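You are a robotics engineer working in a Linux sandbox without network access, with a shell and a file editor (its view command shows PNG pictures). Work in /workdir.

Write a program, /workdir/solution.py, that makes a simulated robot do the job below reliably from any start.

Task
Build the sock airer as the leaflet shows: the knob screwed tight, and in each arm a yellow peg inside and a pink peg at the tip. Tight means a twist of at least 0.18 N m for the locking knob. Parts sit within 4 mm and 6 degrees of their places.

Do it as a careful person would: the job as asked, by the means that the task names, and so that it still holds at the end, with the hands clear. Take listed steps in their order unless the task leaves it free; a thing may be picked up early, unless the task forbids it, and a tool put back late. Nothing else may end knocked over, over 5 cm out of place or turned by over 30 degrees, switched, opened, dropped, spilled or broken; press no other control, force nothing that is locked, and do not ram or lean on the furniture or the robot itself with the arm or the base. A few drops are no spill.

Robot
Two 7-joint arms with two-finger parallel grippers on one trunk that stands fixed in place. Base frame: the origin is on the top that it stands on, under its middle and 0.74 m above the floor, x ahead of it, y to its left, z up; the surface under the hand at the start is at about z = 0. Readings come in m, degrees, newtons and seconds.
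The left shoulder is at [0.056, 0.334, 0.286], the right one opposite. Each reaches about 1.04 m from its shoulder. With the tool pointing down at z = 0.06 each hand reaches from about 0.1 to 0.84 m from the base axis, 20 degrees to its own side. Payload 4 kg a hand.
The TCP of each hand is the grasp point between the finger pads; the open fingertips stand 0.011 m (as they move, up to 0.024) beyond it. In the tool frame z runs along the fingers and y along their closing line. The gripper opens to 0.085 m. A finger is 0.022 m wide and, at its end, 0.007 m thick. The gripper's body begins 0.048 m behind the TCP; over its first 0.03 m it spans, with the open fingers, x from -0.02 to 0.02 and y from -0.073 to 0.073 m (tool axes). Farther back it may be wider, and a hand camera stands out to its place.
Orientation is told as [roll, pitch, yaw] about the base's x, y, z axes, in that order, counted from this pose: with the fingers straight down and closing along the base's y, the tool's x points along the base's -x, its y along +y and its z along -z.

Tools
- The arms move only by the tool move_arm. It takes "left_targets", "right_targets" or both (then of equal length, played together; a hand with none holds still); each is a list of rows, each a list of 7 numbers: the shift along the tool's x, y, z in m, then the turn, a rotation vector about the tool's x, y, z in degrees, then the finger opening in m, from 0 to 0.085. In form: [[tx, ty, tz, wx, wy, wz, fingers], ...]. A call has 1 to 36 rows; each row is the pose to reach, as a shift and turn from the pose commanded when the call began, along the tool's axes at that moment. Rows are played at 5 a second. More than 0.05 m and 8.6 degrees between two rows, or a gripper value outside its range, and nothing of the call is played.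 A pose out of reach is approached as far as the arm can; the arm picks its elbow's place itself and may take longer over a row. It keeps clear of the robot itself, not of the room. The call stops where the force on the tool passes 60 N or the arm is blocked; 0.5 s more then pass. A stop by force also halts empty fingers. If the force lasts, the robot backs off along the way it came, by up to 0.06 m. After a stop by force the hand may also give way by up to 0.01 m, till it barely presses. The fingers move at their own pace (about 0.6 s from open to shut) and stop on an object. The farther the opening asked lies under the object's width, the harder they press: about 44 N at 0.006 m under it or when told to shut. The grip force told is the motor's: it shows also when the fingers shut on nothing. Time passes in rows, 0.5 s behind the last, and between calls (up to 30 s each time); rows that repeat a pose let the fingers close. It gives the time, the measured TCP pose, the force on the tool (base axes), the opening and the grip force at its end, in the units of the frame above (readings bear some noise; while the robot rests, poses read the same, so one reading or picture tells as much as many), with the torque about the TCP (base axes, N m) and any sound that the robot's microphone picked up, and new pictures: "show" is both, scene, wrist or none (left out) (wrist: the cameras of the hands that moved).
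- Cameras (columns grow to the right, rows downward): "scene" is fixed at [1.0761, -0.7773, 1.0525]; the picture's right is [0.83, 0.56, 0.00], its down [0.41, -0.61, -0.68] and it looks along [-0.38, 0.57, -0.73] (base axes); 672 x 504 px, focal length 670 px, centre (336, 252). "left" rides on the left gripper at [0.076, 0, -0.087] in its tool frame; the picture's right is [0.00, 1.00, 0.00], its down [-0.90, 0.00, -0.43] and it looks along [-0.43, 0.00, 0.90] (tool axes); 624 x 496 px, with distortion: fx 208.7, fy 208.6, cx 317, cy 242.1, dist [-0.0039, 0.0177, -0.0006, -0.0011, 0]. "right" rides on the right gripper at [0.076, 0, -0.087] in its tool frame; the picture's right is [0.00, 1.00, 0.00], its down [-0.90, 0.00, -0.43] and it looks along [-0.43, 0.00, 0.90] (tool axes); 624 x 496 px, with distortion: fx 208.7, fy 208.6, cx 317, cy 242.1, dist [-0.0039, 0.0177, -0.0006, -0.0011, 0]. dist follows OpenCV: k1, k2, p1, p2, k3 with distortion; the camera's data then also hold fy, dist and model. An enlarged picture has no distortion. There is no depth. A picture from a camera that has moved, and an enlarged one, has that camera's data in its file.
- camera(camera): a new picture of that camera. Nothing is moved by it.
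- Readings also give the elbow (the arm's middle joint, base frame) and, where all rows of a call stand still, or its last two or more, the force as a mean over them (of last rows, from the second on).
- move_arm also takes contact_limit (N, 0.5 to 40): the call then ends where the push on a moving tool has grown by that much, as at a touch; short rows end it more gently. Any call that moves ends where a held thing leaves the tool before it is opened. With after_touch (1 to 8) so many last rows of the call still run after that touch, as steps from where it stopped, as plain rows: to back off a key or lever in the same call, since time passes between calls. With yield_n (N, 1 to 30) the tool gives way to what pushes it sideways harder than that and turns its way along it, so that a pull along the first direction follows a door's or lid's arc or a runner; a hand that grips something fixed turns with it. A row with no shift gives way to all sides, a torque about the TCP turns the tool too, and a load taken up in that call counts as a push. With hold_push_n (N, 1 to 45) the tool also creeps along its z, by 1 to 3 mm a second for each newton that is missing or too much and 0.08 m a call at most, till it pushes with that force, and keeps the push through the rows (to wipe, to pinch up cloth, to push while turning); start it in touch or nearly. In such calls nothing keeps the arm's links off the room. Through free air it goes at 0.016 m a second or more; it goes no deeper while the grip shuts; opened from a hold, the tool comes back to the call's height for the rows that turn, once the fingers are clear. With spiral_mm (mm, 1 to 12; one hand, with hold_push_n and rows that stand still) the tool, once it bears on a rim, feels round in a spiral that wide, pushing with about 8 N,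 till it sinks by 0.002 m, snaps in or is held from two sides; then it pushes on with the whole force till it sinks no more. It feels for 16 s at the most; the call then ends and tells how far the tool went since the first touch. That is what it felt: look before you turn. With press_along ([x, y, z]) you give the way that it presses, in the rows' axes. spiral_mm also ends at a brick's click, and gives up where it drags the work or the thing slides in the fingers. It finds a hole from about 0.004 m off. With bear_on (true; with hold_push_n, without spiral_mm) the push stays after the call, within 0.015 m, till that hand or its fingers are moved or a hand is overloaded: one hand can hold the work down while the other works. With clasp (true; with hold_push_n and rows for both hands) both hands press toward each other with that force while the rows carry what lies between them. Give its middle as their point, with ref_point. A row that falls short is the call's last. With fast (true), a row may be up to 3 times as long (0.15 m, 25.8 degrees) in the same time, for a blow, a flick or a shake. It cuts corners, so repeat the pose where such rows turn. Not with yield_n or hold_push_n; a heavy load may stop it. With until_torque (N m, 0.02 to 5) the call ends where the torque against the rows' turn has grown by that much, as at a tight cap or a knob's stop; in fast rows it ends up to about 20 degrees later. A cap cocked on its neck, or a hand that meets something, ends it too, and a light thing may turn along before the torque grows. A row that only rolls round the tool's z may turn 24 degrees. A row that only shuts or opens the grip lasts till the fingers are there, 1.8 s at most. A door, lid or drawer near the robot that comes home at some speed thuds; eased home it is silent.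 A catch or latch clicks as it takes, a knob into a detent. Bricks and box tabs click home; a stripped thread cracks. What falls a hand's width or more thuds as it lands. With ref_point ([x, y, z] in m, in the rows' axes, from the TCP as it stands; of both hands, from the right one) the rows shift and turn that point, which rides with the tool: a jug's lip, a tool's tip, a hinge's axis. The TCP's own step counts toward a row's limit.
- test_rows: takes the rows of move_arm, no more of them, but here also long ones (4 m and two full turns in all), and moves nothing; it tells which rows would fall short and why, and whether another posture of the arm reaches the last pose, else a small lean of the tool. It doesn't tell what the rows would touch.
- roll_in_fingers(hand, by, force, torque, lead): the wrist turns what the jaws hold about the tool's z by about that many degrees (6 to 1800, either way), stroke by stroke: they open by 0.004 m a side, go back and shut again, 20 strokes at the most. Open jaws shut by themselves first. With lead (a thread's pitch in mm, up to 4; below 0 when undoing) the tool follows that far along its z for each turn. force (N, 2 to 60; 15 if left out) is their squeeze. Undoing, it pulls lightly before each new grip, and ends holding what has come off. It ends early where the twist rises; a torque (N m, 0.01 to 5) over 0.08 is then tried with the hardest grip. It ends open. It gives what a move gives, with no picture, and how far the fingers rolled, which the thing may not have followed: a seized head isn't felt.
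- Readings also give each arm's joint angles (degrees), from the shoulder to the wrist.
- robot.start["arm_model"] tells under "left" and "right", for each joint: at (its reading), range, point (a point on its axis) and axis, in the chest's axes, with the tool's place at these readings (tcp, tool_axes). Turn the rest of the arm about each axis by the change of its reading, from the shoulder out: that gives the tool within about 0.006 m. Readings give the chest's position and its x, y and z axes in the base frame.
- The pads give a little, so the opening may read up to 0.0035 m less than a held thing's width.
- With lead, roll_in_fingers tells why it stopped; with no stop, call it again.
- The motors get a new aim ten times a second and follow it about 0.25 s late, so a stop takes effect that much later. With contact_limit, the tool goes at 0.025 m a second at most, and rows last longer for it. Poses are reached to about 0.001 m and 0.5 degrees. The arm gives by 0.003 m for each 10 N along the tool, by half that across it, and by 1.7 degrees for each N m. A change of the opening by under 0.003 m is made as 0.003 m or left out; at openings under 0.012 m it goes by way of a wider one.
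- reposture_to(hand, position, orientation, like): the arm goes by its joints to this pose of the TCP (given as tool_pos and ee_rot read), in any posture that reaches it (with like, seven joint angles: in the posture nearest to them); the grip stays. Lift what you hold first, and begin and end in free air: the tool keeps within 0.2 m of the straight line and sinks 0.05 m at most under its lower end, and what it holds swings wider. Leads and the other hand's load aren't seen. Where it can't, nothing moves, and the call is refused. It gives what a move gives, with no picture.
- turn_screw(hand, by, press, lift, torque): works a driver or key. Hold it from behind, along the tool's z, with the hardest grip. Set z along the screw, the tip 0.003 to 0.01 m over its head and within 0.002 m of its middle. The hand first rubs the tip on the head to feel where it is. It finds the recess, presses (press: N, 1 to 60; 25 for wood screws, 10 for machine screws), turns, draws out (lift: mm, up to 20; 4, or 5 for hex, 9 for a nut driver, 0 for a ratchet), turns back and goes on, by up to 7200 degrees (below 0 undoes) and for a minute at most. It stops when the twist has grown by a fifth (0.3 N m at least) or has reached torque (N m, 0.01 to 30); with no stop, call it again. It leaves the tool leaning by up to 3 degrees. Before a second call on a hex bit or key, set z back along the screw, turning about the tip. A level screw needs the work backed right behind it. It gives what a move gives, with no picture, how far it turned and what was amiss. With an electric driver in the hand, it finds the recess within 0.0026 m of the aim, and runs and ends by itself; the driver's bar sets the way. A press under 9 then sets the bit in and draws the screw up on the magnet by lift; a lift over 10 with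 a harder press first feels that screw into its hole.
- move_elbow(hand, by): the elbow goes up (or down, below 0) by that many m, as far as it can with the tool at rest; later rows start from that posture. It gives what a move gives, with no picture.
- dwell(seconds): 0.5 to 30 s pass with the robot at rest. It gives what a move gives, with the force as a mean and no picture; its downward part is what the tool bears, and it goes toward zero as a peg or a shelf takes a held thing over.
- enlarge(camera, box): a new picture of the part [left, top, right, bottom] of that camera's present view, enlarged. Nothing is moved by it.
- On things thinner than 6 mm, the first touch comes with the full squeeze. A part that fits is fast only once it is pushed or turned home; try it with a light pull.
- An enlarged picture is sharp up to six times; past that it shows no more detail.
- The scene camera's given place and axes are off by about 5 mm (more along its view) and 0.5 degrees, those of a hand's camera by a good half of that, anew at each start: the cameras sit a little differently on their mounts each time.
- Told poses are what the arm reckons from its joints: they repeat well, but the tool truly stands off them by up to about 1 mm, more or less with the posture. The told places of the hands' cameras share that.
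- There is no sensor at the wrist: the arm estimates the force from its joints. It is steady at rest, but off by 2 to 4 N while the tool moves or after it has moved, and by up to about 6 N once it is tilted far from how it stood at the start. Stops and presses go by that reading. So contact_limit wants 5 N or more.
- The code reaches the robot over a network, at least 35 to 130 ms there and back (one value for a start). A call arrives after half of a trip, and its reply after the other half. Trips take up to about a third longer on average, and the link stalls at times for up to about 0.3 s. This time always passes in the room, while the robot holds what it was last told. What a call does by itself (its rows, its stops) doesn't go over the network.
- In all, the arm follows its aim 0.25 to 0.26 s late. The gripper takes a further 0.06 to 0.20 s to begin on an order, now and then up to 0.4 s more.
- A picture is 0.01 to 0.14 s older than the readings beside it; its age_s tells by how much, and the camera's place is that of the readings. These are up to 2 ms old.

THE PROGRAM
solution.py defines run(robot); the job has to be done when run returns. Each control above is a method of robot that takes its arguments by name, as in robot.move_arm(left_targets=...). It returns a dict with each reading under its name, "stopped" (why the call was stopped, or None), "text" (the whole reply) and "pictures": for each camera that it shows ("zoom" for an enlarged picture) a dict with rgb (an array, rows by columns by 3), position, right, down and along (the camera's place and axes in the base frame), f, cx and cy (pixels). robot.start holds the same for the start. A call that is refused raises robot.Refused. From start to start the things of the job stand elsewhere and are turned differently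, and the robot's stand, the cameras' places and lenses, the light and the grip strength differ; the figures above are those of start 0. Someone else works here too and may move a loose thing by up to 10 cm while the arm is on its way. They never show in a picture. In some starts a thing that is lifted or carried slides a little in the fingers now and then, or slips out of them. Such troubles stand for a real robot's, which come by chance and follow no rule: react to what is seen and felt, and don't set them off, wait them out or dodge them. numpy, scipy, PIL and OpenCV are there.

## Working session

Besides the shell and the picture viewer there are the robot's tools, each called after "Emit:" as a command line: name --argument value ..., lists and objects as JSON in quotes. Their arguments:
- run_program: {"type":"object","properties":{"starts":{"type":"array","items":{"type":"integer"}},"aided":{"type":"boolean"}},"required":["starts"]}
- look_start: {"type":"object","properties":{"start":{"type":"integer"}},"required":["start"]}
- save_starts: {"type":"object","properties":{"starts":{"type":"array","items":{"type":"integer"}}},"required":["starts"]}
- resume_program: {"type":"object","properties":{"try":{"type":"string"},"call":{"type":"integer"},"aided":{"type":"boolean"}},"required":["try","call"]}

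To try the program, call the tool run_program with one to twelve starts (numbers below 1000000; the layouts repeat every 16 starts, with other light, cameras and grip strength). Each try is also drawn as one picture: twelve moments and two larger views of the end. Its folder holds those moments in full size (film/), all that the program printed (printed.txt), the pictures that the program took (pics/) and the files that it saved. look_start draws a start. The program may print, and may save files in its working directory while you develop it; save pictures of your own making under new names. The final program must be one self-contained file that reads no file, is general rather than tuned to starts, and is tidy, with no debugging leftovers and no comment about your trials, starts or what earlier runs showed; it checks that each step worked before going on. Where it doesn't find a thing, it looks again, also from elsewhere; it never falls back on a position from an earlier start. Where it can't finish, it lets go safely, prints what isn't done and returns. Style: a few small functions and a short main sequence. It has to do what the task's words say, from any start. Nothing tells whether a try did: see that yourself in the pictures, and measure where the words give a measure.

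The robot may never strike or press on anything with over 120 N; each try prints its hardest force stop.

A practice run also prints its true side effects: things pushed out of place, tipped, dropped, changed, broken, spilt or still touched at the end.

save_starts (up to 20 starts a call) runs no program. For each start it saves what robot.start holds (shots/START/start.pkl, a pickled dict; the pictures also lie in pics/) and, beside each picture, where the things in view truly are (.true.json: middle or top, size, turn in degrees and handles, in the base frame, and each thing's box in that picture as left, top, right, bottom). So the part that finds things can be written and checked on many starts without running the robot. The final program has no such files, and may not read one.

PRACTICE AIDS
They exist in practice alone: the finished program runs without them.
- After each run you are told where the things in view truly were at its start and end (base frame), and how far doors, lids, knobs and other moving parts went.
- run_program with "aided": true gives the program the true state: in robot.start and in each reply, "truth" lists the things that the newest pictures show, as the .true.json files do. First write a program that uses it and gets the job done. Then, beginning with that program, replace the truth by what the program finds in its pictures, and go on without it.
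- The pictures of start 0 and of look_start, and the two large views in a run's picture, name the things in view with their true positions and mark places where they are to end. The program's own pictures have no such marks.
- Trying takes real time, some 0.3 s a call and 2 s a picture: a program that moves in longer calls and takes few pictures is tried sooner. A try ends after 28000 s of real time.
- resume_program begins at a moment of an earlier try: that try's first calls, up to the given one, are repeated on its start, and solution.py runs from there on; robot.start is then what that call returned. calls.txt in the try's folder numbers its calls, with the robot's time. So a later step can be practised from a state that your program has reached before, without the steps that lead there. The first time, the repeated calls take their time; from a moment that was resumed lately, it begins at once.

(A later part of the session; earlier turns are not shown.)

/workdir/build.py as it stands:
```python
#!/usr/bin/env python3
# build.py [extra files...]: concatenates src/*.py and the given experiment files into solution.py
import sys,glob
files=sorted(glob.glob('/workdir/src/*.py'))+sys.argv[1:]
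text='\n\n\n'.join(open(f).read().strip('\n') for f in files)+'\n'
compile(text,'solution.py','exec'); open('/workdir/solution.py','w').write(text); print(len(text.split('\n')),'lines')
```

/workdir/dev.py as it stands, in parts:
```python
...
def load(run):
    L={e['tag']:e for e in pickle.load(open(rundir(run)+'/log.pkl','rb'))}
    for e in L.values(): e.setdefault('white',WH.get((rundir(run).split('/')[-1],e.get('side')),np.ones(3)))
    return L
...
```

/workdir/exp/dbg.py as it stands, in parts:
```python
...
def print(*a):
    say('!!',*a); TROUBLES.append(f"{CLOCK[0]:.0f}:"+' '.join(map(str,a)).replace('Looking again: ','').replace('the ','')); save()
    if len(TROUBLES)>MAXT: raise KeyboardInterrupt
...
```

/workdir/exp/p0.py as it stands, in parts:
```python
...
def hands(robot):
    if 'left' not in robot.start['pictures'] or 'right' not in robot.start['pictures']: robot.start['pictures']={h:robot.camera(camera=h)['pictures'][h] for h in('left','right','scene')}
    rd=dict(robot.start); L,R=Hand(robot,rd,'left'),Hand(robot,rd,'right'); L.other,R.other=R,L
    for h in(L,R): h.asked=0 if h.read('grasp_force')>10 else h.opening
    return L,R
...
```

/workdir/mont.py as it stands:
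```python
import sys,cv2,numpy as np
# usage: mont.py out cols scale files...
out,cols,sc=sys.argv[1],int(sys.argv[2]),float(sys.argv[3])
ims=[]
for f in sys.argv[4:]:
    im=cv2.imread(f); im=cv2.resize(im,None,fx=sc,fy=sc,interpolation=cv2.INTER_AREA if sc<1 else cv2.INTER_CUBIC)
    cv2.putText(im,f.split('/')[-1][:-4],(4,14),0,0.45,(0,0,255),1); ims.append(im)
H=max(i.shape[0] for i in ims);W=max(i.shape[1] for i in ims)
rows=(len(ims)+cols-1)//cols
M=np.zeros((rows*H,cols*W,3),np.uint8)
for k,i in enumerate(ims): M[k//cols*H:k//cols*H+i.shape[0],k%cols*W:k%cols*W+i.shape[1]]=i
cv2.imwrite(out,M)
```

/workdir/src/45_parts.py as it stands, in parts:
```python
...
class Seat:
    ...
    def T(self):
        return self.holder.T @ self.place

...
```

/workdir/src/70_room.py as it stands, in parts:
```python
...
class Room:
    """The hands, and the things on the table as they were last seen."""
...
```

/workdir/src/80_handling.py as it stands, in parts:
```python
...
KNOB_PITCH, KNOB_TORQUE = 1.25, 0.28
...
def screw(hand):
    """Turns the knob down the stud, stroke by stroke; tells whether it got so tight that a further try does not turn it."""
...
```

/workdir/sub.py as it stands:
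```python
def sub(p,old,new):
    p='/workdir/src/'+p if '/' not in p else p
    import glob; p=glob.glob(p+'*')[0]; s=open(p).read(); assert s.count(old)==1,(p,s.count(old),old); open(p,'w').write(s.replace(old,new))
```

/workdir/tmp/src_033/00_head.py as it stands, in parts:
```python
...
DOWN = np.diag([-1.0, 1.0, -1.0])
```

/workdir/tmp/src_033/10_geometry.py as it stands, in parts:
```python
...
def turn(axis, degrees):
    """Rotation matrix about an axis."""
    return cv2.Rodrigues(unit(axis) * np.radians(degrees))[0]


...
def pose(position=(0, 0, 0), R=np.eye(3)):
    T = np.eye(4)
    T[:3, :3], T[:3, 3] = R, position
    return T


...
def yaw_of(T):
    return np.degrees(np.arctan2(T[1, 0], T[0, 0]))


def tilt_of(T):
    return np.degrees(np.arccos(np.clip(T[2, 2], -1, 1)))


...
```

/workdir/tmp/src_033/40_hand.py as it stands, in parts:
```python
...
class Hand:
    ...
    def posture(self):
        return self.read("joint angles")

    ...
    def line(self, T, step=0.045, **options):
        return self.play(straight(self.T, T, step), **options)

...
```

```bash
cd /workdir && sed -n 1,95p src/10_geometry.py; cat exp/knob_base.py | head -60
```

```text
# ---------------------------------------------------------------- rigid motions

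def turn(axis, degrees):
    """Rotation matrix about an axis."""
    return cv2.Rodrigues(unit(axis) * np.radians(degrees))[0]


def rotvec(R):
    return Rotation.from_matrix(R).as_rotvec()


def unit(v):
    v = np.asarray(v, float)
    return v / np.maximum(np.linalg.norm(v, axis=-1, keepdims=True), 1e-12)


def pose(position=(0, 0, 0), R=np.eye(3)):
    T = np.eye(4)
    T[:3, :3], T[:3, 3] = R, position
    return T


def upright(position, yaw=0.0):
    return pose(position, turn(Z, yaw))


def levelled(T, z):
    """The pose set upright at a height."""
    return upright((*T[:2, 3], z), yaw_of(T))


def pointing(position, z):
    """Some pose whose z axis has the given direction."""
    z = unit(z)
    y = unit(np.cross(z, X if abs(z[0]) < 0.9 else Y))
    return pose(position, np.c_[np.cross(y, z), y, z])


def inverse(T):
    return pose(-T[:3, :3].T @ T[:3, 3], T[:3, :3].T)


def apply(T, points):
    return np.asarray(points) @ T[:3, :3].T + T[:3, 3]


def shifted(T, by):
    """The pose moved by a vector of the base frame."""
    return pose(T[:3, 3] + by, T[:3, :3])


def swung(T, point, axis, degrees):
    """The pose turned about an axis through a point."""
    return pose(point, turn(axis, degrees)) @ shifted(T, -point)


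def nudged(T, x):
    """The pose shifted by x[:3] and turned about its own origin by x[3:], in base axes."""
    return pose(T[:3, 3] + x[:3], cv2.Rodrigues(np.array(x[3:], float))[0] @ T[:3, :3])


def difference(A, B):
    """The nudge that takes pose B to pose A."""
    return np.r_[A[:3, 3] - B[:3, 3], rotvec(A[:3, :3] @ B[:3, :3].T)]


def gap(A, B):
    """Distance in metres and angle in degrees between two poses."""
    x = difference(A, B)
    return np.linalg.norm(x[:3]), np.degrees(np.linalg.norm(x[3:]))


def yaw_of(T):
    return np.degrees(np.arctan2(T[1, 0], T[0, 0]))


def tilt_of(T):
    return np.degrees(np.arccos(np.clip(T[2, 2], -1, 1)))


# ---------------------------------------------------------------- solids

Edges = namedtuple("Edges", "points along n1 n2 sharp")


class Solid:
    """A union of convex pieces, each given by its corners in mm.

    Rims are the outlines of holes in flat faces, counter-clockwise as seen from outside.
    """

    def __init__(self, pieces, rims=(), step=2.0):
        self.hulls = [ConvexHull(np.asarray(piece) * MM) for piece in pieces]
        self.rims, self.step = [np.asarray(rim) * MM for rim in rims], step * MM
        planes = [np.unique(hull.equations.round(6), axis=0) for hull in self.hulls]
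import numpy as np
def state(robot):
    r=robot.camera(camera='scene'); tr=r['truth']; th=tr if isinstance(tr,list) else tr['things']
    return [(t['name'][6:9],t['yaw']%60) for t in th if t['name'].startswith('airer')][:3]
def knob_hand(robot):
    return min(('left','right'),key=lambda s:robot.start[s+'_tool_pos'][2])
def roll(robot,**k):
    side=knob_hand(robot); r=robot.roll_in_fingers(hand=side,**k)
    print(k.get('torque'),k['by'],'t',r['time'],'rolled',r.get('fingers rolled'),(r['stopped'] or '')[-40:],state(robot))
    return r
```

```bash
cd /workdir && python3 - <<'E'
from sub import sub
sub('80','''    hand.held = None
    for _ in range(6):
        reply = hand.call("roll_in_fingers", hand=hand.side, by=1800, lead=KNOB_PITCH, torque=KNOB_TORQUE, force=15)
        hand.asked = hand.opening
        if "torque asked" in (reply["stopped"] or "") and reply.get("fingers rolled", 0) < 10:
            return True
    return False
''','''    hand.held, axis = None, hand.T[:2, 3]
    for _ in range(6):
        reply = hand.call("roll_in_fingers", hand=hand.side, by=1800, lead=KNOB_PITCH, torque=KNOB_TORQUE, force=15)
        hand.asked = hand.opening
        if "torque asked" in (reply["stopped"] or "") and reply.get("fingers rolled", 0) < 10:
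            return True
        if np.linalg.norm(hand.T[:2, 3] - axis) > 0.005:  # at the end of its range the wrist may stray
            hand.line(pose((*axis, hand.T[2, 3]), turn(Z, yaw_of(hand.T) - 135) @ DOWN), contact_limit=8)
    return False
''')
E
cat > exp/stray.py <<'E'
import pickle
def run(robot):
    old=pickle.load(open('/workdir/runs/037_start168/room.pkl','rb'))['start']
    robot.start['pictures']=old['pictures']; robot.start.setdefault('arm_model',old['arm_model'])
    room=Room(robot); hand=room.hands[1]; hand.asked=hand.opening
    def state(label):
        tr=robot.camera(camera='scene')['truth']; th=tr if isinstance(tr,list) else tr['things']
        print(label,np.round(hand.T[:3,3]*1e3,1),round(yaw_of(hand.T)),round(180-tilt_of(hand.T),1),hand.posture.round(),hand.opening,[(t['name'][6:9],t['centre'],t['yaw']) for t in th if t['name'].startswith('airer')][:2])
    state('start'); axis=np.array([0.4416,-0.0052])
    print(hand.line(pose((*axis, hand.T[2, 3]), turn(Z, yaw_of(hand.T) - 135) @ DOWN), contact_limit=8))
    state('centred')
    call=hand.call
    def logged(control,**k):
        r=call(control,**k); state(control+' '+str(r['stopped'])[-30:]+' '+str(r.get('fingers rolled'))); return r
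    hand.call=logged
    print(screw(hand))
E
python3 build.py exp/stray.py
```

```text
2239 lines
```

Emit:
resume_program --try "037_start168" --call 356 --aided true

```text
start 168: the program ran to its end; ended at 706 s after 11 calls; force stops 0; side effects: none; picture: runs/038_start168/film.png
truly, at the start (base frame, m): airer stand middle [0.441, -0.004, 0.077], turned -121.0 degrees; airer hub middle [0.212, 0.134, 0.017], turned 135.0 degrees; airer arm middle [0.72, -0.164, 0.01], turned 45.0 degrees; yellow sock peg middle [0.374, 0.162, 0.024], turned 153.0 degrees; pink sock peg middle [0.313, 0.274, 0.029], turned 135.0 degrees; airer arm middle [0.622, -0.123, 0.01], turned -117.0 degrees; yellow sock peg middle [0.281, 0.305, 0.029], turned 135.0 degrees; pink sock peg middle [0.25, 0.337, 0.029], turned 135.0 degrees; airer arm middle [0.694, -0.231, 0.023], turned 136.0 degrees; yellow sock peg middle [0.281, 0.243, 0.029], turned 135.0 degrees; pink sock peg middle [0.338, 0.188, 0.028], turned -140.0 degrees; airer arm middle [0.643, -0.241, 0.023], turned 135.0 degrees; yellow sock peg middle [0.187, 0.32, 0.028], turned -79.0 degrees; pink sock peg middle [0.25, 0.274, 0.029], turned 135.0 degrees; airer arm middle [0.61, -0.273, 0.023], turned 135.0 degrees; yellow sock peg middle [0.303, 0.084, 0.024], turned 87.0 degrees
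truly, at the end (base frame, m): airer stand middle [0.442, -0.005, 0.077], turned -117.0 degrees; airer hub middle [0.442, -0.005, 0.118], turned 62.0 degrees; airer arm middle [0.408, -0.07, 0.126], turned -118.0 degrees; yellow sock peg middle [0.374, 0.162, 0.024], turned 153.0 degrees; pink sock peg middle [0.313, 0.274, 0.029], turned 135.0 degrees; airer arm middle [0.368, -0.008, 0.126], turned -178.0 degrees; yellow sock peg middle [0.281, 0.305, 0.029], turned 135.0 degrees; pink sock peg middle [0.25, 0.337, 0.029], turned 135.0 degrees; airer arm middle [0.481, -0.068, 0.125], turned -58.0 degrees; yellow sock peg middle [0.281, 0.243, 0.029], turned 135.0 degrees; pink sock peg middle [0.338, 0.188, 0.028], turned -140.0 degrees; airer arm middle [0.402, 0.057, 0.126], turned 122.0 degrees; yellow sock peg middle [0.187, 0.32, 0.028], turned -79.0 degrees; pink sock peg middle [0.25, 0.274, 0.029], turned 135.0 degrees; airer arm middle [0.476, 0.06, 0.125], turned 62.0 degrees; yellow sock peg middle [0.303, 0.084, 0.024], turned 87.0 degrees
start [452.9  -5.4 182.5] 177 1.2 [  80.   61.   91.   87.  -62.   91. -175.] 50 [('sta', [0.442, -0.006, 0.077], -117.0), ('hub', [0.442, -0.005, 0.118], 63.0)]
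None
centred [441.8  -4.9 181.7] -138 0.2 [  81.   56.   84.   88.  -55.   86. -134.] 50 [('sta', [0.442, -0.006, 0.077], -117.0), ('hub', [0.442, -0.005, 0.118], 63.0)]
roll_in_fingers None 750.0 [442.4  -5.5 179.7] -169 0.8 [  74.   44.   62.   88.  -41.   73. -175.] 51 [('sta', [0.442, -0.005, 0.077], -117.0), ('hub', [0.442, -0.005, 0.118], 63.0)]
roll_in_fingers None 710.0 [440.8  -5.5 177.6] -159 0.5 [  67.   38.   45.   88.  -29.   66. -175.] 51 [('sta', [0.442, -0.005, 0.077], -117.0), ('hub', [0.442, -0.005, 0.118], 63.0)]
roll_in_fingers t rose to the torque asked for 143.0 [441.6  -4.6 177.1] -88 0.2 [  56.   34.   25.   88.  -16.   62. -115.] 51 [('sta', [0.442, -0.005, 0.077], -117.0), ('hub', [0.442, -0.005, 0.118], 62.0)]
roll_in_fingers t rose to the torque asked for 2.0 [441.6  -4.6 177.3] -91 0.3 [  56.   34.   26.   88.  -16.   62. -117.] 51 [('sta', [0.442, -0.005, 0.077], -117.0), ('hub', [0.442, -0.005, 0.118], 62.0)]
True
```

```bash
cd /workdir && python3 build.py && cp solution.py tmp/solution_039.py && rm -rf tmp/src_039 && cp -r src tmp/src_039 && (python3 -m pyflakes solution.py 2>&1 | head); grep -nE "open\(|pickle|truth|print\(|#" solution.py | grep -v "^[0-9]*:# ---" | cut -c1-170; awk 'length>140' solution.py | wc -l
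```

```text
2221 lines
python3.13: No module named pyflakes
1813:GIVE = 0.7 * MM  # of the robot, for each newton
1814:ARM_HINGE, ARM_STIFFNESS, MOST_SAG = 8 * MM, 0.11, 4.5  # a clamped arm sags about a point: N m a degree, degrees
1816:HUB_PLAY, ARM_PLAY = 6, 6  # degrees to either side, on the hexagon and in a socket
1817:HUB_LEAD = 2  # degrees that the hub is set ahead, since the knob drags it along
1818:AROUND_ARM = 48  # the opening in mm
1966:        if np.linalg.norm(hand.T[:2, 3] - axis) > 0.005:  # at the end of its range the wrist may stray
2141:CROOKED = {HUBS: 3.2, ARMS: 2.5}  # degrees
2203:            print(f"Looking again: {problem}.")
2220:    print("Not done: " + ", ".join(undone) if undone else "The airer is built.")
0
```

Emit:
run_program --starts '[163,164,165,166,170,171,172,173]'

```text
start 163: the program ran to its end; ended at 1172 s after 778 calls; force stops 0; side effects: none; picture: runs/039_start163/film.png
truly, at the start (base frame, m): airer stand middle [0.544, -0.061, 0.077], turned -42.0 degrees; airer hub middle [0.445, 0.195, 0.017], turned 90.0 degrees; airer arm middle [0.636, -0.382, 0.015], turned -93.0 degrees; yellow sock peg middle [0.615, 0.179, 0.029], turned 90.0 degrees; pink sock peg middle [0.615, 0.223, 0.029], turned 90.0 degrees; airer arm middle [0.583, -0.32, 0.023], turned 92.0 degrees; yellow sock peg middle [0.615, 0.267, 0.029], turned 90.0 degrees; pink sock peg middle [0.615, 0.311, 0.029], turned 90.0 degrees; airer arm middle [0.537, -0.322, 0.023], turned 92.0 degrees; yellow sock peg middle [0.57, 0.223, 0.029], turned 90.0 degrees; pink sock peg middle [0.578, 0.1, 0.024], turned -88.0 degrees; airer arm middle [0.491, -0.324, 0.023], turned 92.0 degrees; yellow sock peg middle [0.57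, 0.311, 0.029], turned 90.0 degrees; pink sock peg middle [0.57, 0.267, 0.029], turned 90.0 degrees; airer arm middle [0.445, -0.326, 0.023], turned 92.0 degrees; yellow sock peg middle [0.53, 0.095, 0.024], turned -159.0 degrees
truly, at the end (base frame, m): airer stand middle [0.544, -0.062, 0.077], turned -42.0 degrees; airer hub middle [0.543, -0.062, 0.118], turned 17.0 degrees; airer arm middle [0.473, -0.081, 0.125], turned -165.0 degrees; yellow sock peg middle [0.614, -0.041, 0.132], turned 17.0 degrees; pink sock peg middle [0.654, -0.029, 0.132], turned 17.0 degrees; airer arm middle [0.49, -0.011, 0.125], turned 136.0 degrees; yellow sock peg middle [0.491, -0.011, 0.132], turned -43.0 degrees; pink sock peg middle [0.57, 0.051, 0.133], turned -103.0 degrees; airer arm middle [0.526, -0.133, 0.125], turned -103.0 degrees; yellow sock peg middle [0.526, -0.133, 0.132], turned -103.0 degrees; pink sock peg middle [0.627, -0.141, 0.132], turned 135.0 degrees; airer arm middle [0.597, -0.112, 0.125], turned -43.0 degrees; yellow sock peg middle [0.56, 0.01, 0.132], turned -103.0 degrees; pink sock peg middle [0.517, -0.174, 0.132], turned 78.0 degrees; airer arm middle [0.614, -0.041, 0.125], turned 17.0 degrees; yellow sock peg middle [0.596, -0.112, 0.132], turned -44.0 degrees
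The airer is built.

start 164: the program ran to its end; ended at 1530 s after 979 calls; force stops 0; side effects: none; picture: runs/039_start164/film.png
truly, at the start (base frame, m): airer stand middle [0.5, -0.073, 0.077], turned -46.0 degrees; airer hub middle [0.395, 0.195, 0.017], turned 90.0 degrees; airer arm middle [0.588, -0.358, 0.023], turned 94.0 degrees; yellow sock peg middle [0.565, 0.179, 0.029], turned 90.0 degrees; pink sock peg middle [0.565, 0.223, 0.029], turned 90.0 degrees; airer arm middle [0.542, -0.362, 0.023], turned 94.0 degrees; yellow sock peg middle [0.565, 0.267, 0.029], turned 90.0 degrees; pink sock peg middle [0.429, 0.422, 0.024], turned -180.0 degrees; airer arm middle [0.496, -0.365, 0.023], turned 94.0 degrees; yellow sock peg middle [0.52, 0.223, 0.029], turned 90.0 degrees; pink sock peg middle [0.52, 0.179, 0.029], turned 90.0 degrees; airer arm middle [0.451, -0.368, 0.023], turned 94.0 degrees; yellow sock peg middle [0.495, 0.411, 0.024], turned -108.0 degrees; pink sock peg middle [0.52, 0.267, 0.029], turned 90.0 degrees; airer arm middle [0.405, -0.371, 0.023], turned 94.0 degrees; yellow sock peg middle [0.475, 0.179, 0.029], turned 90.0 degrees
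truly, at the end (base frame, m): airer stand middle [0.5, -0.073, 0.077], turned -45.0 degrees; airer hub middle [0.5, -0.073, 0.118], turned 75.0 degrees; airer arm middle [0.552, -0.125, 0.125], turned -45.0 degrees; yellow sock peg middle [0.429, -0.091, 0.132], turned 16.0 degrees; pink sock peg middle [0.582, -0.154, 0.132], turned 137.0 degrees; airer arm middle [0.449, -0.02, 0.125], turned 134.0 degrees; yellow sock peg middle [0.481, -0.144, 0.132], turned 75.0 degrees; pink sock peg middle [0.611, -0.043, 0.132], turned 16.0 degrees; airer arm middle [0.481, -0.144, 0.125], turned -105.0 degrees; yellow sock peg middle [0.518, -0.002, 0.132], turned -104.0 degrees; pink sock peg middle [0.42, 0.01, 0.132], turned -45.0 degrees; airer arm middle [0.518, -0.002, 0.125], turned 76.0 degrees; yellow sock peg middle [0.571, -0.054, 0.133], turned -164.0 degrees; pink sock peg middle [0.388, -0.102, 0.132], turned 15.0 degrees; airer arm middle [0.571, -0.054, 0.125], turned 15.0 degrees; yellow sock peg middle [0.449, -0.021, 0.132], turned 135.0 degrees
Looking again: the pink peg is not seen in its seat.
Looking again: the pink peg is not seen in its seat.
The airer is built.

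start 165: the program ran to its end; ended at 1407 s after 900 calls; force stops 0; side effects: none; picture: runs/039_start165/film.png
truly, at the start (base frame, m): airer stand middle [0.473, -0.14, 0.077], turned -24.0 degrees; airer hub middle [0.445, 0.145, 0.017], turned 90.0 degrees; airer arm middle [0.629, -0.398, 0.023], turned 84.0 degrees; yellow sock peg middle [0.615, 0.129, 0.029], turned 90.0 degrees; pink sock peg middle [0.615, 0.173, 0.029], turned 90.0 degrees; airer arm middle [0.583, -0.393, 0.023], turned 84.0 degrees; yellow sock peg middle [0.615, 0.217, 0.029], turned 90.0 degrees; pink sock peg middle [0.61, 0.322, 0.024], turned 33.0 degrees; airer arm middle [0.537, -0.387, 0.023], turned 84.0 degrees; yellow sock peg middle [0.57, 0.173, 0.029], turned 90.0 degrees; pink sock peg middle [0.57, 0.129, 0.029], turned 90.0 degrees; airer arm middle [0.482, -0.443, 0.02], turned 96.0 degrees; yellow sock peg middle [0.57, 0.261, 0.029], turned 90.0 degrees; pink sock peg middle [0.57, 0.217, 0.029], turned 90.0 degrees; airer arm middle [0.446, -0.377, 0.023], turned 84.0 degrees; yellow sock peg middle [0.53, 0.093, 0.028], turned 169.0 degrees
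truly, at the end (base frame, m): airer stand middle [0.473, -0.141, 0.077], turned -25.0 degrees; airer hub middle [0.473, -0.14, 0.118], turned 37.0 degrees; airer arm middle [0.541, -0.169, 0.125], turned -23.0 degrees; yellow sock peg middle [0.465, -0.068, 0.132], turned 98.0 degrees; pink sock peg middle [0.368, -0.094, 0.132], turned 156.0 degrees; airer arm middle [0.406, -0.111, 0.125], turned 156.0 degrees; yellow sock peg middle [0.406, -0.111, 0.132], turned 156.0 degrees; pink sock peg middle [0.383, -0.213, 0.132], turned -142.0 degrees; airer arm middle [0.416, -0.186, 0.125], turned -141.0 degrees; yellow sock peg middle [0.416, -0.186, 0.132], turned 38.0 degrees; pink sock peg middle [0.579, -0.186, 0.132], turned 157.0 degrees; airer arm middle [0.465, -0.067, 0.125], turned 97.0 degrees; yellow sock peg middle [0.532, -0.096, 0.132], turned -143.0 degrees; pink sock peg middle [0.46, -0.026, 0.132], turned 96.0 degrees; airer arm middle [0.482, -0.214, 0.125], turned -83.0 degrees; yellow sock peg middle [0.54, -0.169, 0.132], turned 157.0 degrees
The airer is built.

start 166: the program ran to its end; ended at 1284 s after 904 calls; force stops 0; side effects: none; picture: runs/039_start166/film.png
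truly, at the start (base frame, m): airer stand middle [0.488, -0.054, 0.077], turned -13.0 degrees; airer hub middle [0.445, 0.195, 0.017], turned 90.0 degrees; airer arm middle [0.638, -0.302, 0.023], turned 96.0 degrees; yellow sock peg middle [0.613, 0.119, 0.024], turned 126.0 degrees; pink sock peg middle [0.615, 0.223, 0.029], turned 90.0 degrees; airer arm middle [0.617, -0.404, 0.008], turned -85.0 degrees; yellow sock peg middle [0.615, 0.267, 0.029], turned 90.0 degrees; pink sock peg middle [0.615, 0.311, 0.029], turned 90.0 degrees; airer arm middle [0.547, -0.312, 0.023], turned 96.0 degrees; yellow sock peg middle [0.57, 0.223, 0.029], turned 90.0 degrees; pink sock peg middle [0.57, 0.179, 0.029], turned 90.0 degrees; airer arm middle [0.495, -0.298, 0.023], turned -90.0 degrees; yellow sock peg middle [0.57, 0.311, 0.029], turned 90.0 degrees; pink sock peg middle [0.57, 0.267, 0.029], turned 90.0 degrees; airer arm middle [0.456, -0.322, 0.023], turned 96.0 degrees; yellow sock peg middle [0.561, 0.084, 0.024], turned 119.0 degrees
truly, at the end (base frame, m): airer stand middle [0.488, -0.053, 0.077], turned -13.0 degrees; airer hub middle [0.488, -0.054, 0.118], turned -13.0 degrees; airer arm middle [0.56, -0.07, 0.125], turned -12.0 degrees; yellow sock peg middle [0.511, -0.124, 0.132], turned 107.0 degrees; pink sock peg middle [0.41, -0.138, 0.132], turned 46.0 degrees; airer arm middle [0.416, -0.037, 0.125], turned 168.0 degrees; yellow sock peg middle [0.439, -0.107, 0.132], turned -133.0 degrees; pink sock peg middle [0.452, 0.056, 0.132], turned 108.0 degrees; airer arm middle [0.539, 0.0, 0.125], turned 47.0 degrees; yellow sock peg middle [0.466, 0.016, 0.132], turned -73.0 degrees; pink sock peg middle [0.375, -0.028, 0.133], turned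 167.0 degrees; airer arm middle [0.465, 0.016, 0.125], turned 108.0 degrees; yellow sock peg middle [0.539, 0.0, 0.132], turned 46.0 degrees; pink sock peg middle [0.523, -0.164, 0.132], turned -75.0 degrees; airer arm middle [0.511, -0.124, 0.125], turned -73.0 degrees; yellow sock peg middle [0.56, -0.07, 0.132], turned 166.0 degrees
Looking again: the part slipped out of the fingers.
Looking again: the fingers did not get the part.
The airer is built.

start 170: the program ran to its end; ended at 1166 s after 798 calls; force stops 0; side effects: none; picture: runs/039_start170/film.png
truly, at the start (base frame, m): airer stand middle [0.506, -0.084, 0.077], turned 21.0 degrees; airer hub middle [0.445, 0.195, 0.017], turned 90.0 degrees; airer arm middle [0.639, -0.352, 0.023], turned 99.0 degrees; yellow sock peg middle [0.615, 0.179, 0.029], turned 90.0 degrees; pink sock peg middle [0.615, 0.223, 0.029], turned 90.0 degrees; airer arm middle [0.594, -0.359, 0.023], turned 99.0 degrees; yellow sock peg middle [0.615, 0.267, 0.029], turned 90.0 degrees; pink sock peg middle [0.615, 0.311, 0.029], turned 90.0 degrees; airer arm middle [0.52, -0.299, 0.02], turned -171.0 degrees; yellow sock peg middle [0.57, 0.223, 0.029], turned 90.0 degrees; pink sock peg middle [0.567, 0.088, 0.024], turned 124.0 degrees; airer arm middle [0.503, -0.374, 0.023], turned 99.0 degrees; yellow sock peg middle [0.57, 0.311, 0.029], turned 90.0 degrees; pink sock peg middle [0.57, 0.267, 0.029], turned 90.0 degrees; airer arm middle [0.457, -0.382, 0.023], turned 99.0 degrees; yellow sock peg middle [0.525, 0.179, 0.029], turned 90.0 degrees
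truly, at the end (base frame, m): airer stand middle [0.505, -0.083, 0.077], turned 21.0 degrees; airer hub middle [0.505, -0.084, 0.118], turned 21.0 degrees; airer arm middle [0.516, -0.011, 0.126], turned 81.0 degrees; yellow sock peg middle [0.516, -0.011, 0.133], turned -99.0 degrees; pink sock peg middle [0.487, -0.198, 0.132], turned -100.0 degrees; airer arm middle [0.494, -0.156, 0.125], turned -99.0 degrees; yellow sock peg middle [0.449, -0.037, 0.132], turned 141.0 degrees; pink sock peg middle [0.417, -0.01, 0.132], turned 140.0 degrees; airer arm middle [0.437, -0.111, 0.125], turned -158.0 degrees; yellow sock peg middle [0.437, -0.11, 0.132], turned 21.0 degrees; pink sock peg middle [0.596, -0.154, 0.132], turned 142.0 degrees; airer arm middle [0.449, -0.037, 0.125], turned 140.0 degrees; yellow sock peg middle [0.494, -0.156, 0.132], turned 81.0 degrees; pink sock peg middle [0.613, -0.041, 0.132], turned -158.0 degrees; airer arm middle [0.563, -0.129, 0.125], turned -38.0 degrees; yellow sock peg middle [0.563, -0.128, 0.132], turned -39.0 degrees
The airer is built.

start 171: the program ran to its end; ended at 1340 s after 917 calls; force stops 0; side effects: none; picture: runs/039_start171/film.png
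truly, at the start (base frame, m): airer stand middle [0.52, -0.084, 0.077], turned -84.0 degrees; airer hub middle [0.445, 0.145, 0.017], turned 90.0 degrees; airer arm middle [0.628, -0.403, 0.023], turned 96.0 degrees; yellow sock peg middle [0.615, 0.129, 0.029], turned 90.0 degrees; pink sock peg middle [0.615, 0.173, 0.029], turned 90.0 degrees; airer arm middle [0.557, -0.312, 0.008], turned -19.0 degrees; yellow sock peg middle [0.615, 0.217, 0.029], turned 90.0 degrees; pink sock peg middle [0.615, 0.261, 0.029], turned 90.0 degrees; airer arm middle [0.542, -0.442, 0.023], turned -70.0 degrees; yellow sock peg middle [0.57, 0.173, 0.029], turned 90.0 degrees; pink sock peg middle [0.57, 0.129, 0.029], turned 90.0 degrees; airer arm middle [0.49, -0.418, 0.023], turned 96.0 degrees; yellow sock peg middle [0.57, 0.261, 0.029], turned 90.0 degrees; pink sock peg middle [0.57, 0.217, 0.029], turned 90.0 degrees; airer arm middle [0.445, -0.422, 0.023], turned 96.0 degrees; yellow sock peg middle [0.489, 0.026, 0.005], turned 176.0 degrees
truly, at the end (base frame, m): airer stand middle [0.519, -0.084, 0.077], turned -84.0 degrees; airer hub middle [0.519, -0.084, 0.118], turned 36.0 degrees; airer arm middle [0.512, -0.01, 0.125], turned 96.0 degrees; yellow sock peg middle [0.461, -0.128, 0.132], turned -144.0 degrees; pink sock peg middle [0.625, -0.132, 0.132], turned -25.0 degrees; airer arm middle [0.452, -0.054, 0.125], turned 156.0 degrees; yellow sock peg middle [0.453, -0.054, 0.132], turned -24.0 degrees; pink sock peg middle [0.612, -0.015, 0.132], turned -144.0 degrees; airer arm middle [0.461, -0.128, 0.125], turned -142.0 degrees; yellow sock peg middle [0.512, -0.011, 0.133], turned 98.0 degrees; pink sock peg middle [0.428, -0.154, 0.132],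 turned -144.0 degrees; airer arm middle [0.528, -0.157, 0.125], turned -83.0 degrees; yellow sock peg middle [0.578, -0.04, 0.132], turned -143.0 degrees; pink sock peg middle [0.533, -0.198, 0.132], turned 95.0 degrees; airer arm middle [0.579, -0.04, 0.125], turned 37.0 degrees; yellow sock peg middle [0.528, -0.156, 0.132], turned 96.0 degrees
Looking again: the arm is not seen in its seat.
Looking again: the arm is not seen in its seat.
The airer is built.

start 172: the program ran to its end; ended at 1244 s after 896 calls; force stops 0; side effects: none; picture: runs/039_start172/film.png
truly, at the start (base frame, m): airer stand middle [0.505, -0.126, 0.077], turned 137.0 degrees; airer hub middle [0.452, 0.119, 0.017], turned -126.0 degrees; airer arm middle [0.636, -0.363, 0.023], turned 99.0 degrees; yellow sock peg middle [0.615, 0.129, 0.029], turned 90.0 degrees; pink sock peg middle [0.615, 0.173, 0.029], turned 90.0 degrees; airer arm middle [0.591, -0.37, 0.023], turned 99.0 degrees; yellow sock peg middle [0.615, 0.217, 0.029], turned 90.0 degrees; pink sock peg middle [0.607, 0.372, 0.024], turned -70.0 degrees; airer arm middle [0.546, -0.377, 0.023], turned 99.0 degrees; yellow sock peg middle [0.57, 0.173, 0.029], turned 90.0 degrees; pink sock peg middle [0.57, 0.129, 0.029], turned 90.0 degrees; airer arm middle [0.502, -0.254, 0.01], turned 4.0 degrees; yellow sock peg middle [0.556, 0.369, 0.024], turned -77.0 degrees; pink sock peg middle [0.57, 0.217, 0.029], turned 90.0 degrees; airer arm middle [0.455, -0.392, 0.023], turned 99.0 degrees; yellow sock peg middle [0.523, 0.096, 0.028], turned 121.0 degrees
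truly, at the end (base frame, m): airer stand middle [0.471, -0.077, 0.077], turned 136.0 degrees; airer hub middle [0.471, -0.077, 0.118], turned 136.0 degrees; airer arm middle [0.524, -0.129, 0.125], turned -45.0 degrees; yellow sock peg middle [0.401, -0.097, 0.133], turned -166.0 degrees; pink sock peg middle [0.582, -0.047, 0.132], turned 16.0 degrees; airer arm middle [0.419, -0.026, 0.126], turned 135.0 degrees; yellow sock peg middle [0.523, -0.129, 0.132], turned -45.0 degrees; pink sock peg middle [0.501, 0.034, 0.133], turned 77.0 degrees; airer arm middle [0.453, -0.149, 0.125], turned -104.0 degrees; yellow sock peg middle [0.49, -0.007, 0.133], turned -105.0 degrees; pink sock peg middle [0.553, -0.158, 0.132], turned 135.0 degrees; airer arm middle [0.401, -0.097, 0.125], turned -165.0 degrees; yellow sock peg middle [0.453, -0.148, 0.132], turned -106.0 degrees; pink sock peg middle [0.39, 0.003, 0.133], turned -45.0 degrees; airer arm middle [0.49, -0.007, 0.125], turned 75.0 degrees; yellow sock peg middle [0.42, -0.027, 0.133], turned 135.0 degrees
Looking again: the stand is not where it was.
The airer is built.

start 173: the program ran to its end; ended at 1179 s after 799 calls; force stops 0; side effects: none; picture: runs/039_start173/film.png
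truly, at the start (base frame, m): airer stand middle [0.409, -0.019, 0.077], turned 15.0 degrees; airer hub middle [0.147, 0.392, 0.013], turned 161.0 degrees; airer arm middle [0.741, -0.129, 0.022], turned -58.0 degrees; yellow sock peg middle [0.344, 0.243, 0.029], turned 135.0 degrees; pink sock peg middle [0.312, 0.274, 0.029], turned 135.0 degrees; airer arm middle [0.661, -0.014, 0.01], turned 30.0 degrees; yellow sock peg middle [0.281, 0.306, 0.029], turned 135.0 degrees; pink sock peg middle [0.25, 0.337, 0.029], turned 135.0 degrees; airer arm middle [0.662, -0.168, 0.023], turned 130.0 degrees; yellow sock peg middle [0.281, 0.243, 0.029], turned 135.0 degrees; pink sock peg middle [0.378, 0.156, 0.024], turned -167.0 degrees; airer arm middle [0.627, -0.198, 0.023], turned 130.0 degrees; yellow sock peg middle [0.218, 0.305, 0.029], turned 135.0 degrees; pink sock peg middle [0.25, 0.274, 0.029], turned 135.0 degrees; airer arm middle [0.592, -0.228, 0.023], turned 130.0 degrees; yellow sock peg middle [0.305, 0.093, 0.024], turned -172.0 degrees
truly, at the end (base frame, m): airer stand middle [0.409, -0.02, 0.077], turned 14.0 degrees; airer hub middle [0.409, -0.02, 0.118], turned 14.0 degrees; airer arm middle [0.389, -0.091, 0.125], turned -105.0 degrees; yellow sock peg middle [0.46, -0.072, 0.132], turned 135.0 degrees; pink sock peg middle [0.52, 0.011, 0.132], turned -164.0 degrees; airer arm middle [0.338, -0.038, 0.125], turned -166.0 degrees; yellow sock peg middle [0.338, -0.038, 0.132], turned 14.0 degrees; pink sock peg middle [0.331, 0.065, 0.132], turned 133.0 degrees; airer arm middle [0.46, -0.073, 0.125], turned -46.0 degrees; yellow sock peg middle [0.389, -0.09, 0.133], turned -104.0 degrees; pink sock peg middle [0.489, -0.102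, 0.132], turned 135.0 degrees; airer arm middle [0.359, 0.034, 0.125], turned 132.0 degrees; yellow sock peg middle [0.427, 0.051, 0.132], turned -105.0 degrees; pink sock peg middle [0.379, -0.131, 0.132], turned -106.0 degrees; airer arm middle [0.48, 0.0, 0.125], turned 16.0 degrees; yellow sock peg middle [0.359, 0.034, 0.132], turned 133.0 degrees
The airer is built.
```

```bash
cd /workdir && cat tmp/before_trouble.py; ls runs/039_start164/pics | tail -4; ls runs/039_start164/film; for s in 163 164 165 166 170 171 172 173; do echo -n "$s: "; grep -c roll_in runs/039_start$s/calls.txt; done
python3 mont.py tmp/a.png 4 0.62 $(for s in 163 164 165 166 170 171 172 173; do ls runs/039_start$s/pics/*.png | tail -1; done)
```

```text
# usage: before_trouble.py RUN n  -> lists the close pictures before each new look round the table
import glob,json,sys
d=f'runs/{sys.argv[1]}'; n=int(sys.argv[2])
en=[c for c in (l.split() for l in open(d+'/calls.txt')) if c[-1]=='enlarge']
z=sorted(glob.glob(d+'/pics/*_zoom.json'),key=lambda f:int(f.split('/')[-1].split('_')[0]))
J=[json.load(open(f)) for f in z]; wide=[j['f']<230 and j['position'][2]>0.43 for j in J]
for i in range(6,len(J)-5):
    if all(wide[i:i+6]) and not wide[i-1]:
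        print('look round at',en[i][:2],file=sys.stderr); print(*[f[:-4]+'png' for f in z[i-n:i]])
996_zoom.json
996_zoom.png
997_zoom.json
997_zoom.png
00_0s.png
01_45s.png
02_102s.png
03_147s.png
04_208s.png
05_287s.png
06_529s.png
07_772s.png
08_948s.png
09_1107s.png
10_1365s.png
11_1530s.png
163: 5
164: 5
165: 10
166: 4
170: 4
171: 4
172: 4
173: 4
```

View /workdir/tmp/a.png

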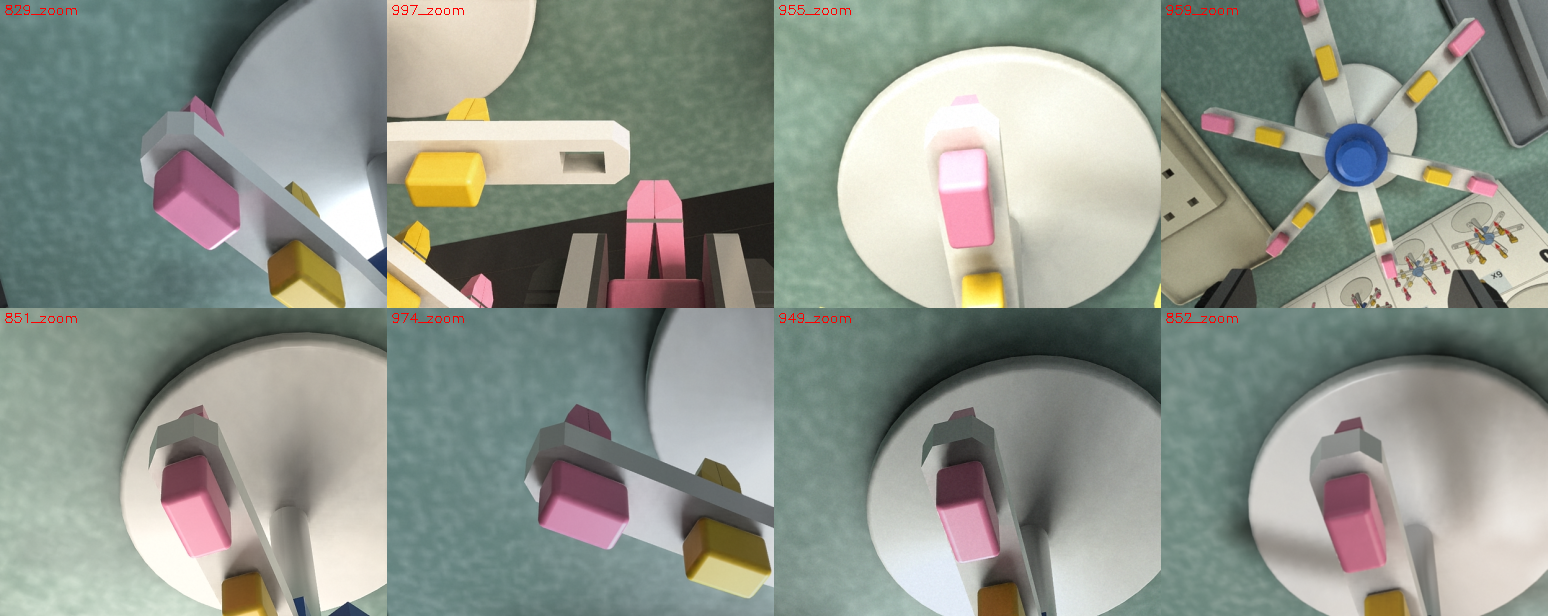

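```bash
cd /workdir && cat > tmp/ends.py <<'E'
# usage: ends.py RUN starts... -> tmp/a.png: last overhead review and the airer in the last scene picture
import glob,json,sys,cv2,numpy as np
tiles=[]
for s in sys.argv[2:]:
    d=f'runs/{sys.argv[1]}_start{s}'
    z=sorted(glob.glob(d+'/pics/*_zoom.json'),key=lambda f:int(f.split('/')[-1].split('_')[0]))
    f=next(f for f in z[::-1] if 350<json.load(open(f))['f']<600 and json.load(open(f))['position'][2]>0.33)
    a=cv2.imread(f[:-4]+'png'); a=cv2.resize(a,(400,318),interpolation=cv2.INTER_AREA)
    b=cv2.resize(cv2.imread(sorted(glob.glob(d+'/film/*'))[-1]),(400,300),interpolation=cv2.INTER_AREA)
    t=np.vstack([a,b]); cv2.putText(t,f'{s} {f.split("/")[-1][:4]} of {z[-1].split("/")[-1][:4]}',(4,16),0,0.55,(0,0,255),2); tiles.append(t)
while len(tiles)%4: tiles.append(tiles[0]*0)
cv2.imwrite('tmp/a.png',np.vstack([np.hstack(tiles[i:i+4]) for i in range(0,len(tiles),4)]))
E
python3 tmp/ends.py 039 163 164 165 166 170 171 172 173; for s in 164 166 171; do python3 tmp/before_trouble.py 039_start$s 8; done
```

```text
runs/039_start164/pics/626_zoom.png runs/039_start164/pics/639_zoom.png runs/039_start164/pics/642_zoom.png runs/039_start164/pics/645_zoom.png runs/039_start164/pics/648_zoom.png runs/039_start164/pics/649_zoom.png runs/039_start164/pics/654_zoom.png runs/039_start164/pics/655_zoom.png
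runs/039_start164/pics/667_zoom.png runs/039_start164/pics/669_zoom.png runs/039_start164/pics/671_zoom.png runs/039_start164/pics/674_zoom.png runs/039_start164/pics/676_zoom.png runs/039_start164/pics/677_zoom.png runs/039_start164/pics/679_zoom.png runs/039_start164/pics/680_zoom.png
runs/039_start166/pics/075_zoom.png runs/039_start166/pics/077_zoom.png runs/039_start166/pics/090_zoom.png runs/039_start166/pics/093_zoom.png runs/039_start166/pics/094_zoom.png runs/039_start166/pics/109_zoom.png runs/039_start166/pics/113_zoom.png runs/039_start166/pics/117_zoom.png
runs/039_start166/pics/242_zoom.png runs/039_start166/pics/244_zoom.png runs/039_start166/pics/256_zoom.png runs/039_start166/pics/258_zoom.png runs/039_start166/pics/259_zoom.png runs/039_start166/pics/273_zoom.png runs/039_start166/pics/276_zoom.png runs/039_start166/pics/278_zoom.png
runs/039_start171/pics/232_zoom.png runs/039_start171/pics/234_zoom.png runs/039_start171/pics/235_zoom.png runs/039_start171/pics/240_zoom.png runs/039_start171/pics/244_zoom.png runs/039_start171/pics/245_zoom.png runs/039_start171/pics/250_zoom.png runs/039_start171/pics/251_zoom.png
runs/039_start171/pics/264_zoom.png runs/039_start171/pics/267_zoom.png runs/039_start171/pics/269_zoom.png runs/039_start171/pics/271_zoom.png runs/039_start171/pics/273_zoom.png runs/039_start171/pics/274_zoom.png runs/039_start171/pics/276_zoom.png runs/039_start171/pics/277_zoom.pnglook round at ['606', '1006.0']
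look round at ['631', '1048.2']
look round at ['109', '173.0']
look round at ['258', '352.9']
look round at ['222', '305.7']
look round at ['246', '338.8']
```

View /workdir/tmp/a.png

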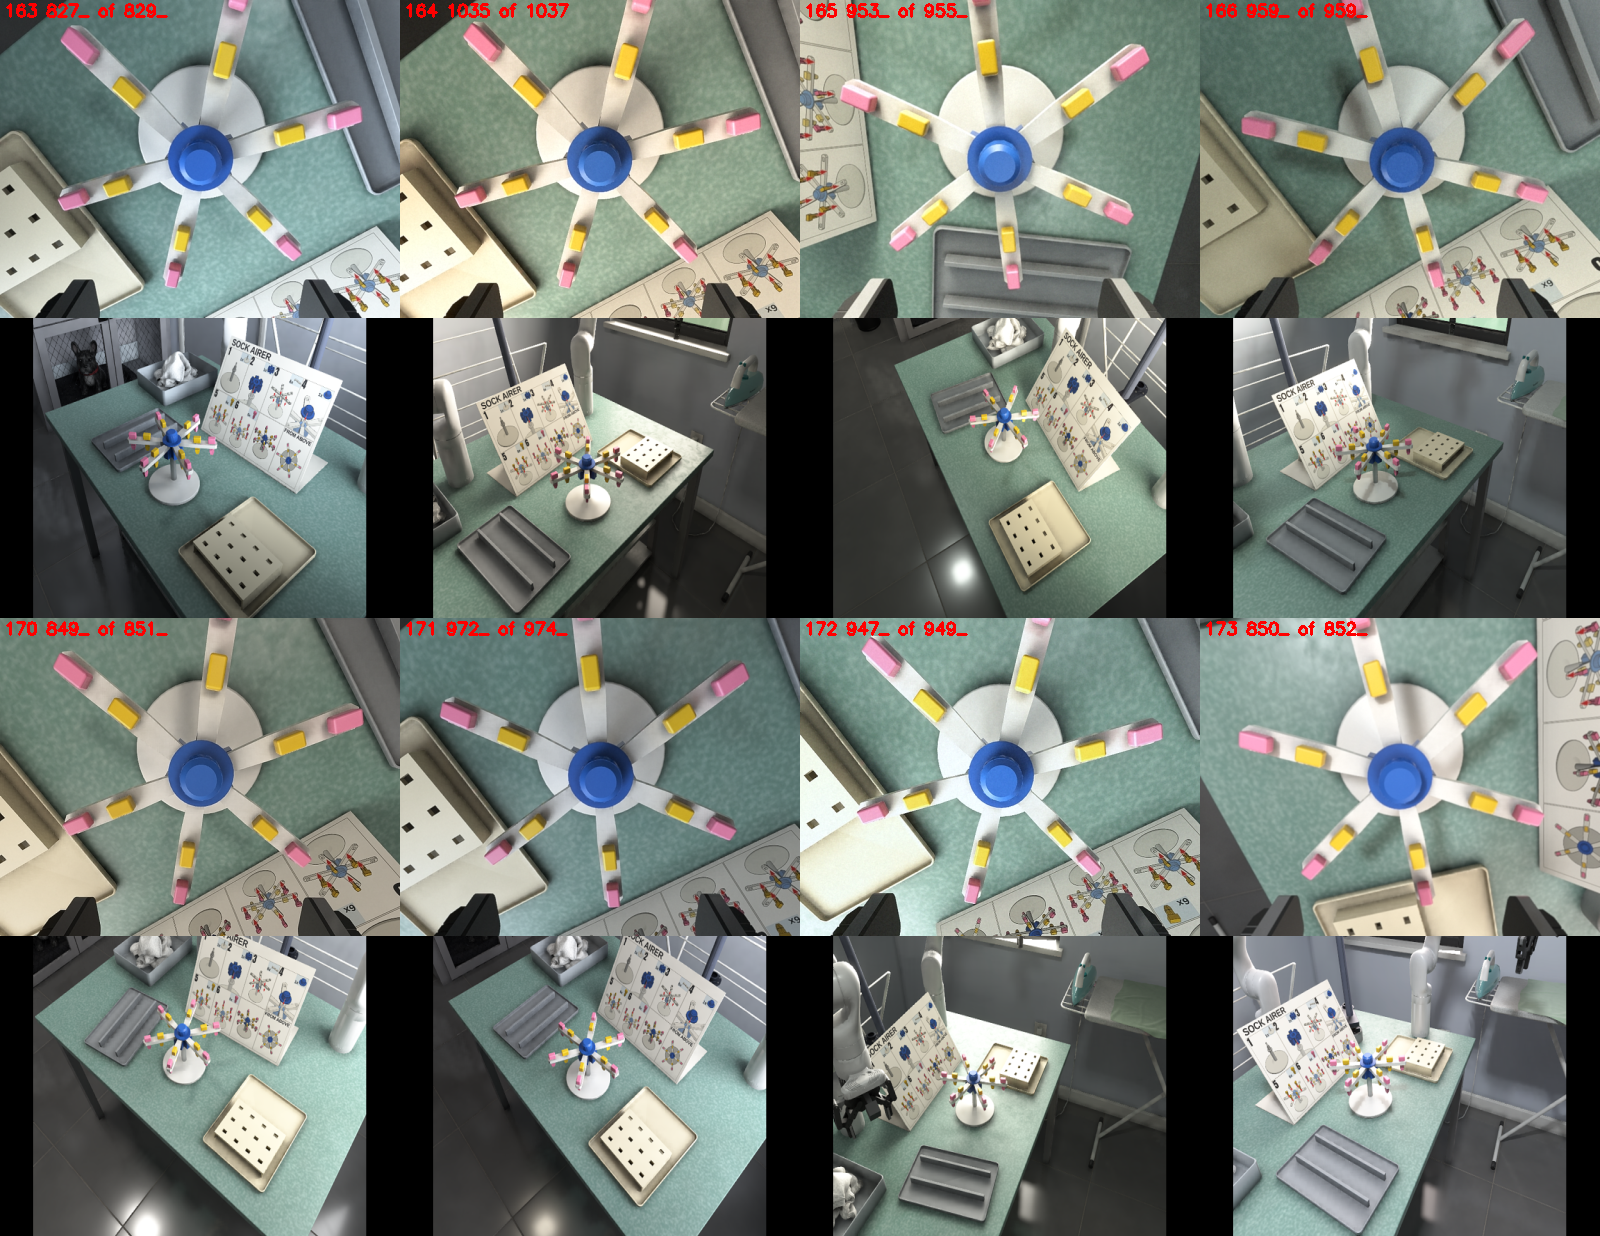

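```bash
cd /workdir && python3 mont.py tmp/a.png 8 0.32 $(python3 tmp/before_trouble.py 039_start164 8 2>/dev/null) $(python3 tmp/before_trouble.py 039_start171 8 2>/dev/null) $(python3 tmp/before_trouble.py 039_start166 8 2>/dev/null); sed -n '575,606p' runs/039_start164/calls.txt | tr '\n' ';'; echo; sed -n '195,222p' runs/039_start171/calls.txt | tr '\n' ';'
```

```text
575 949.7 s enlarge;576 950.0 s enlarge;577 952.3 s move_arm;578 954.2 s move_arm;579 955.1 s move_arm;580 956.0 s move_arm;581 956.8 s move_arm;582 958.5 s move_arm;583 959.3 s move_arm;584 960.2 s move_arm;585 961.0 s move_arm;586 961.9 s move_arm;587 962.7 s move_arm;588 963.6 s move_arm;589 963.7 s enlarge;590 965.2 s move_arm;591 966.3 s move_arm;592 966.4 s enlarge;593 971.9 s move_arm;594 976.0 s move_arm;595 976.1 s enlarge;596 980.5 s move_arm;597 984.5 s move_arm;598 984.6 s enlarge;599 985.0 s enlarge;600 988.3 s move_arm;601 998.1 s reposture_to;602 1000.3 s move_arm;603 1000.4 s enlarge;604 1000.8 s enlarge;605 1005.9 s move_arm;606 1006.0 s enlarge;
195 256.4 s move_arm;196 257.2 s move_arm;197 257.9 s move_arm;198 258.7 s move_arm;199 259.6 s move_arm;200 261.7 s move_arm;201 262.7 s move_arm;202 262.7 s enlarge;203 266.7 s move_arm;204 266.7 s enlarge;205 266.9 s enlarge;206 268.2 s move_arm;207 269.4 s move_arm;208 271.0 s move_arm;209 271.1 s enlarge;210 273.5 s move_arm;211 283.0 s reposture_to;212 284.6 s move_arm;213 284.6 s enlarge;214 284.9 s enlarge;215 287.5 s move_arm;216 297.7 s reposture_to;217 299.0 s move_arm;218 299.0 s enlarge;219 299.3 s enlarge;220 303.1 s move_arm;221 305.6 s move_arm;222 305.7 s enlarge;
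```

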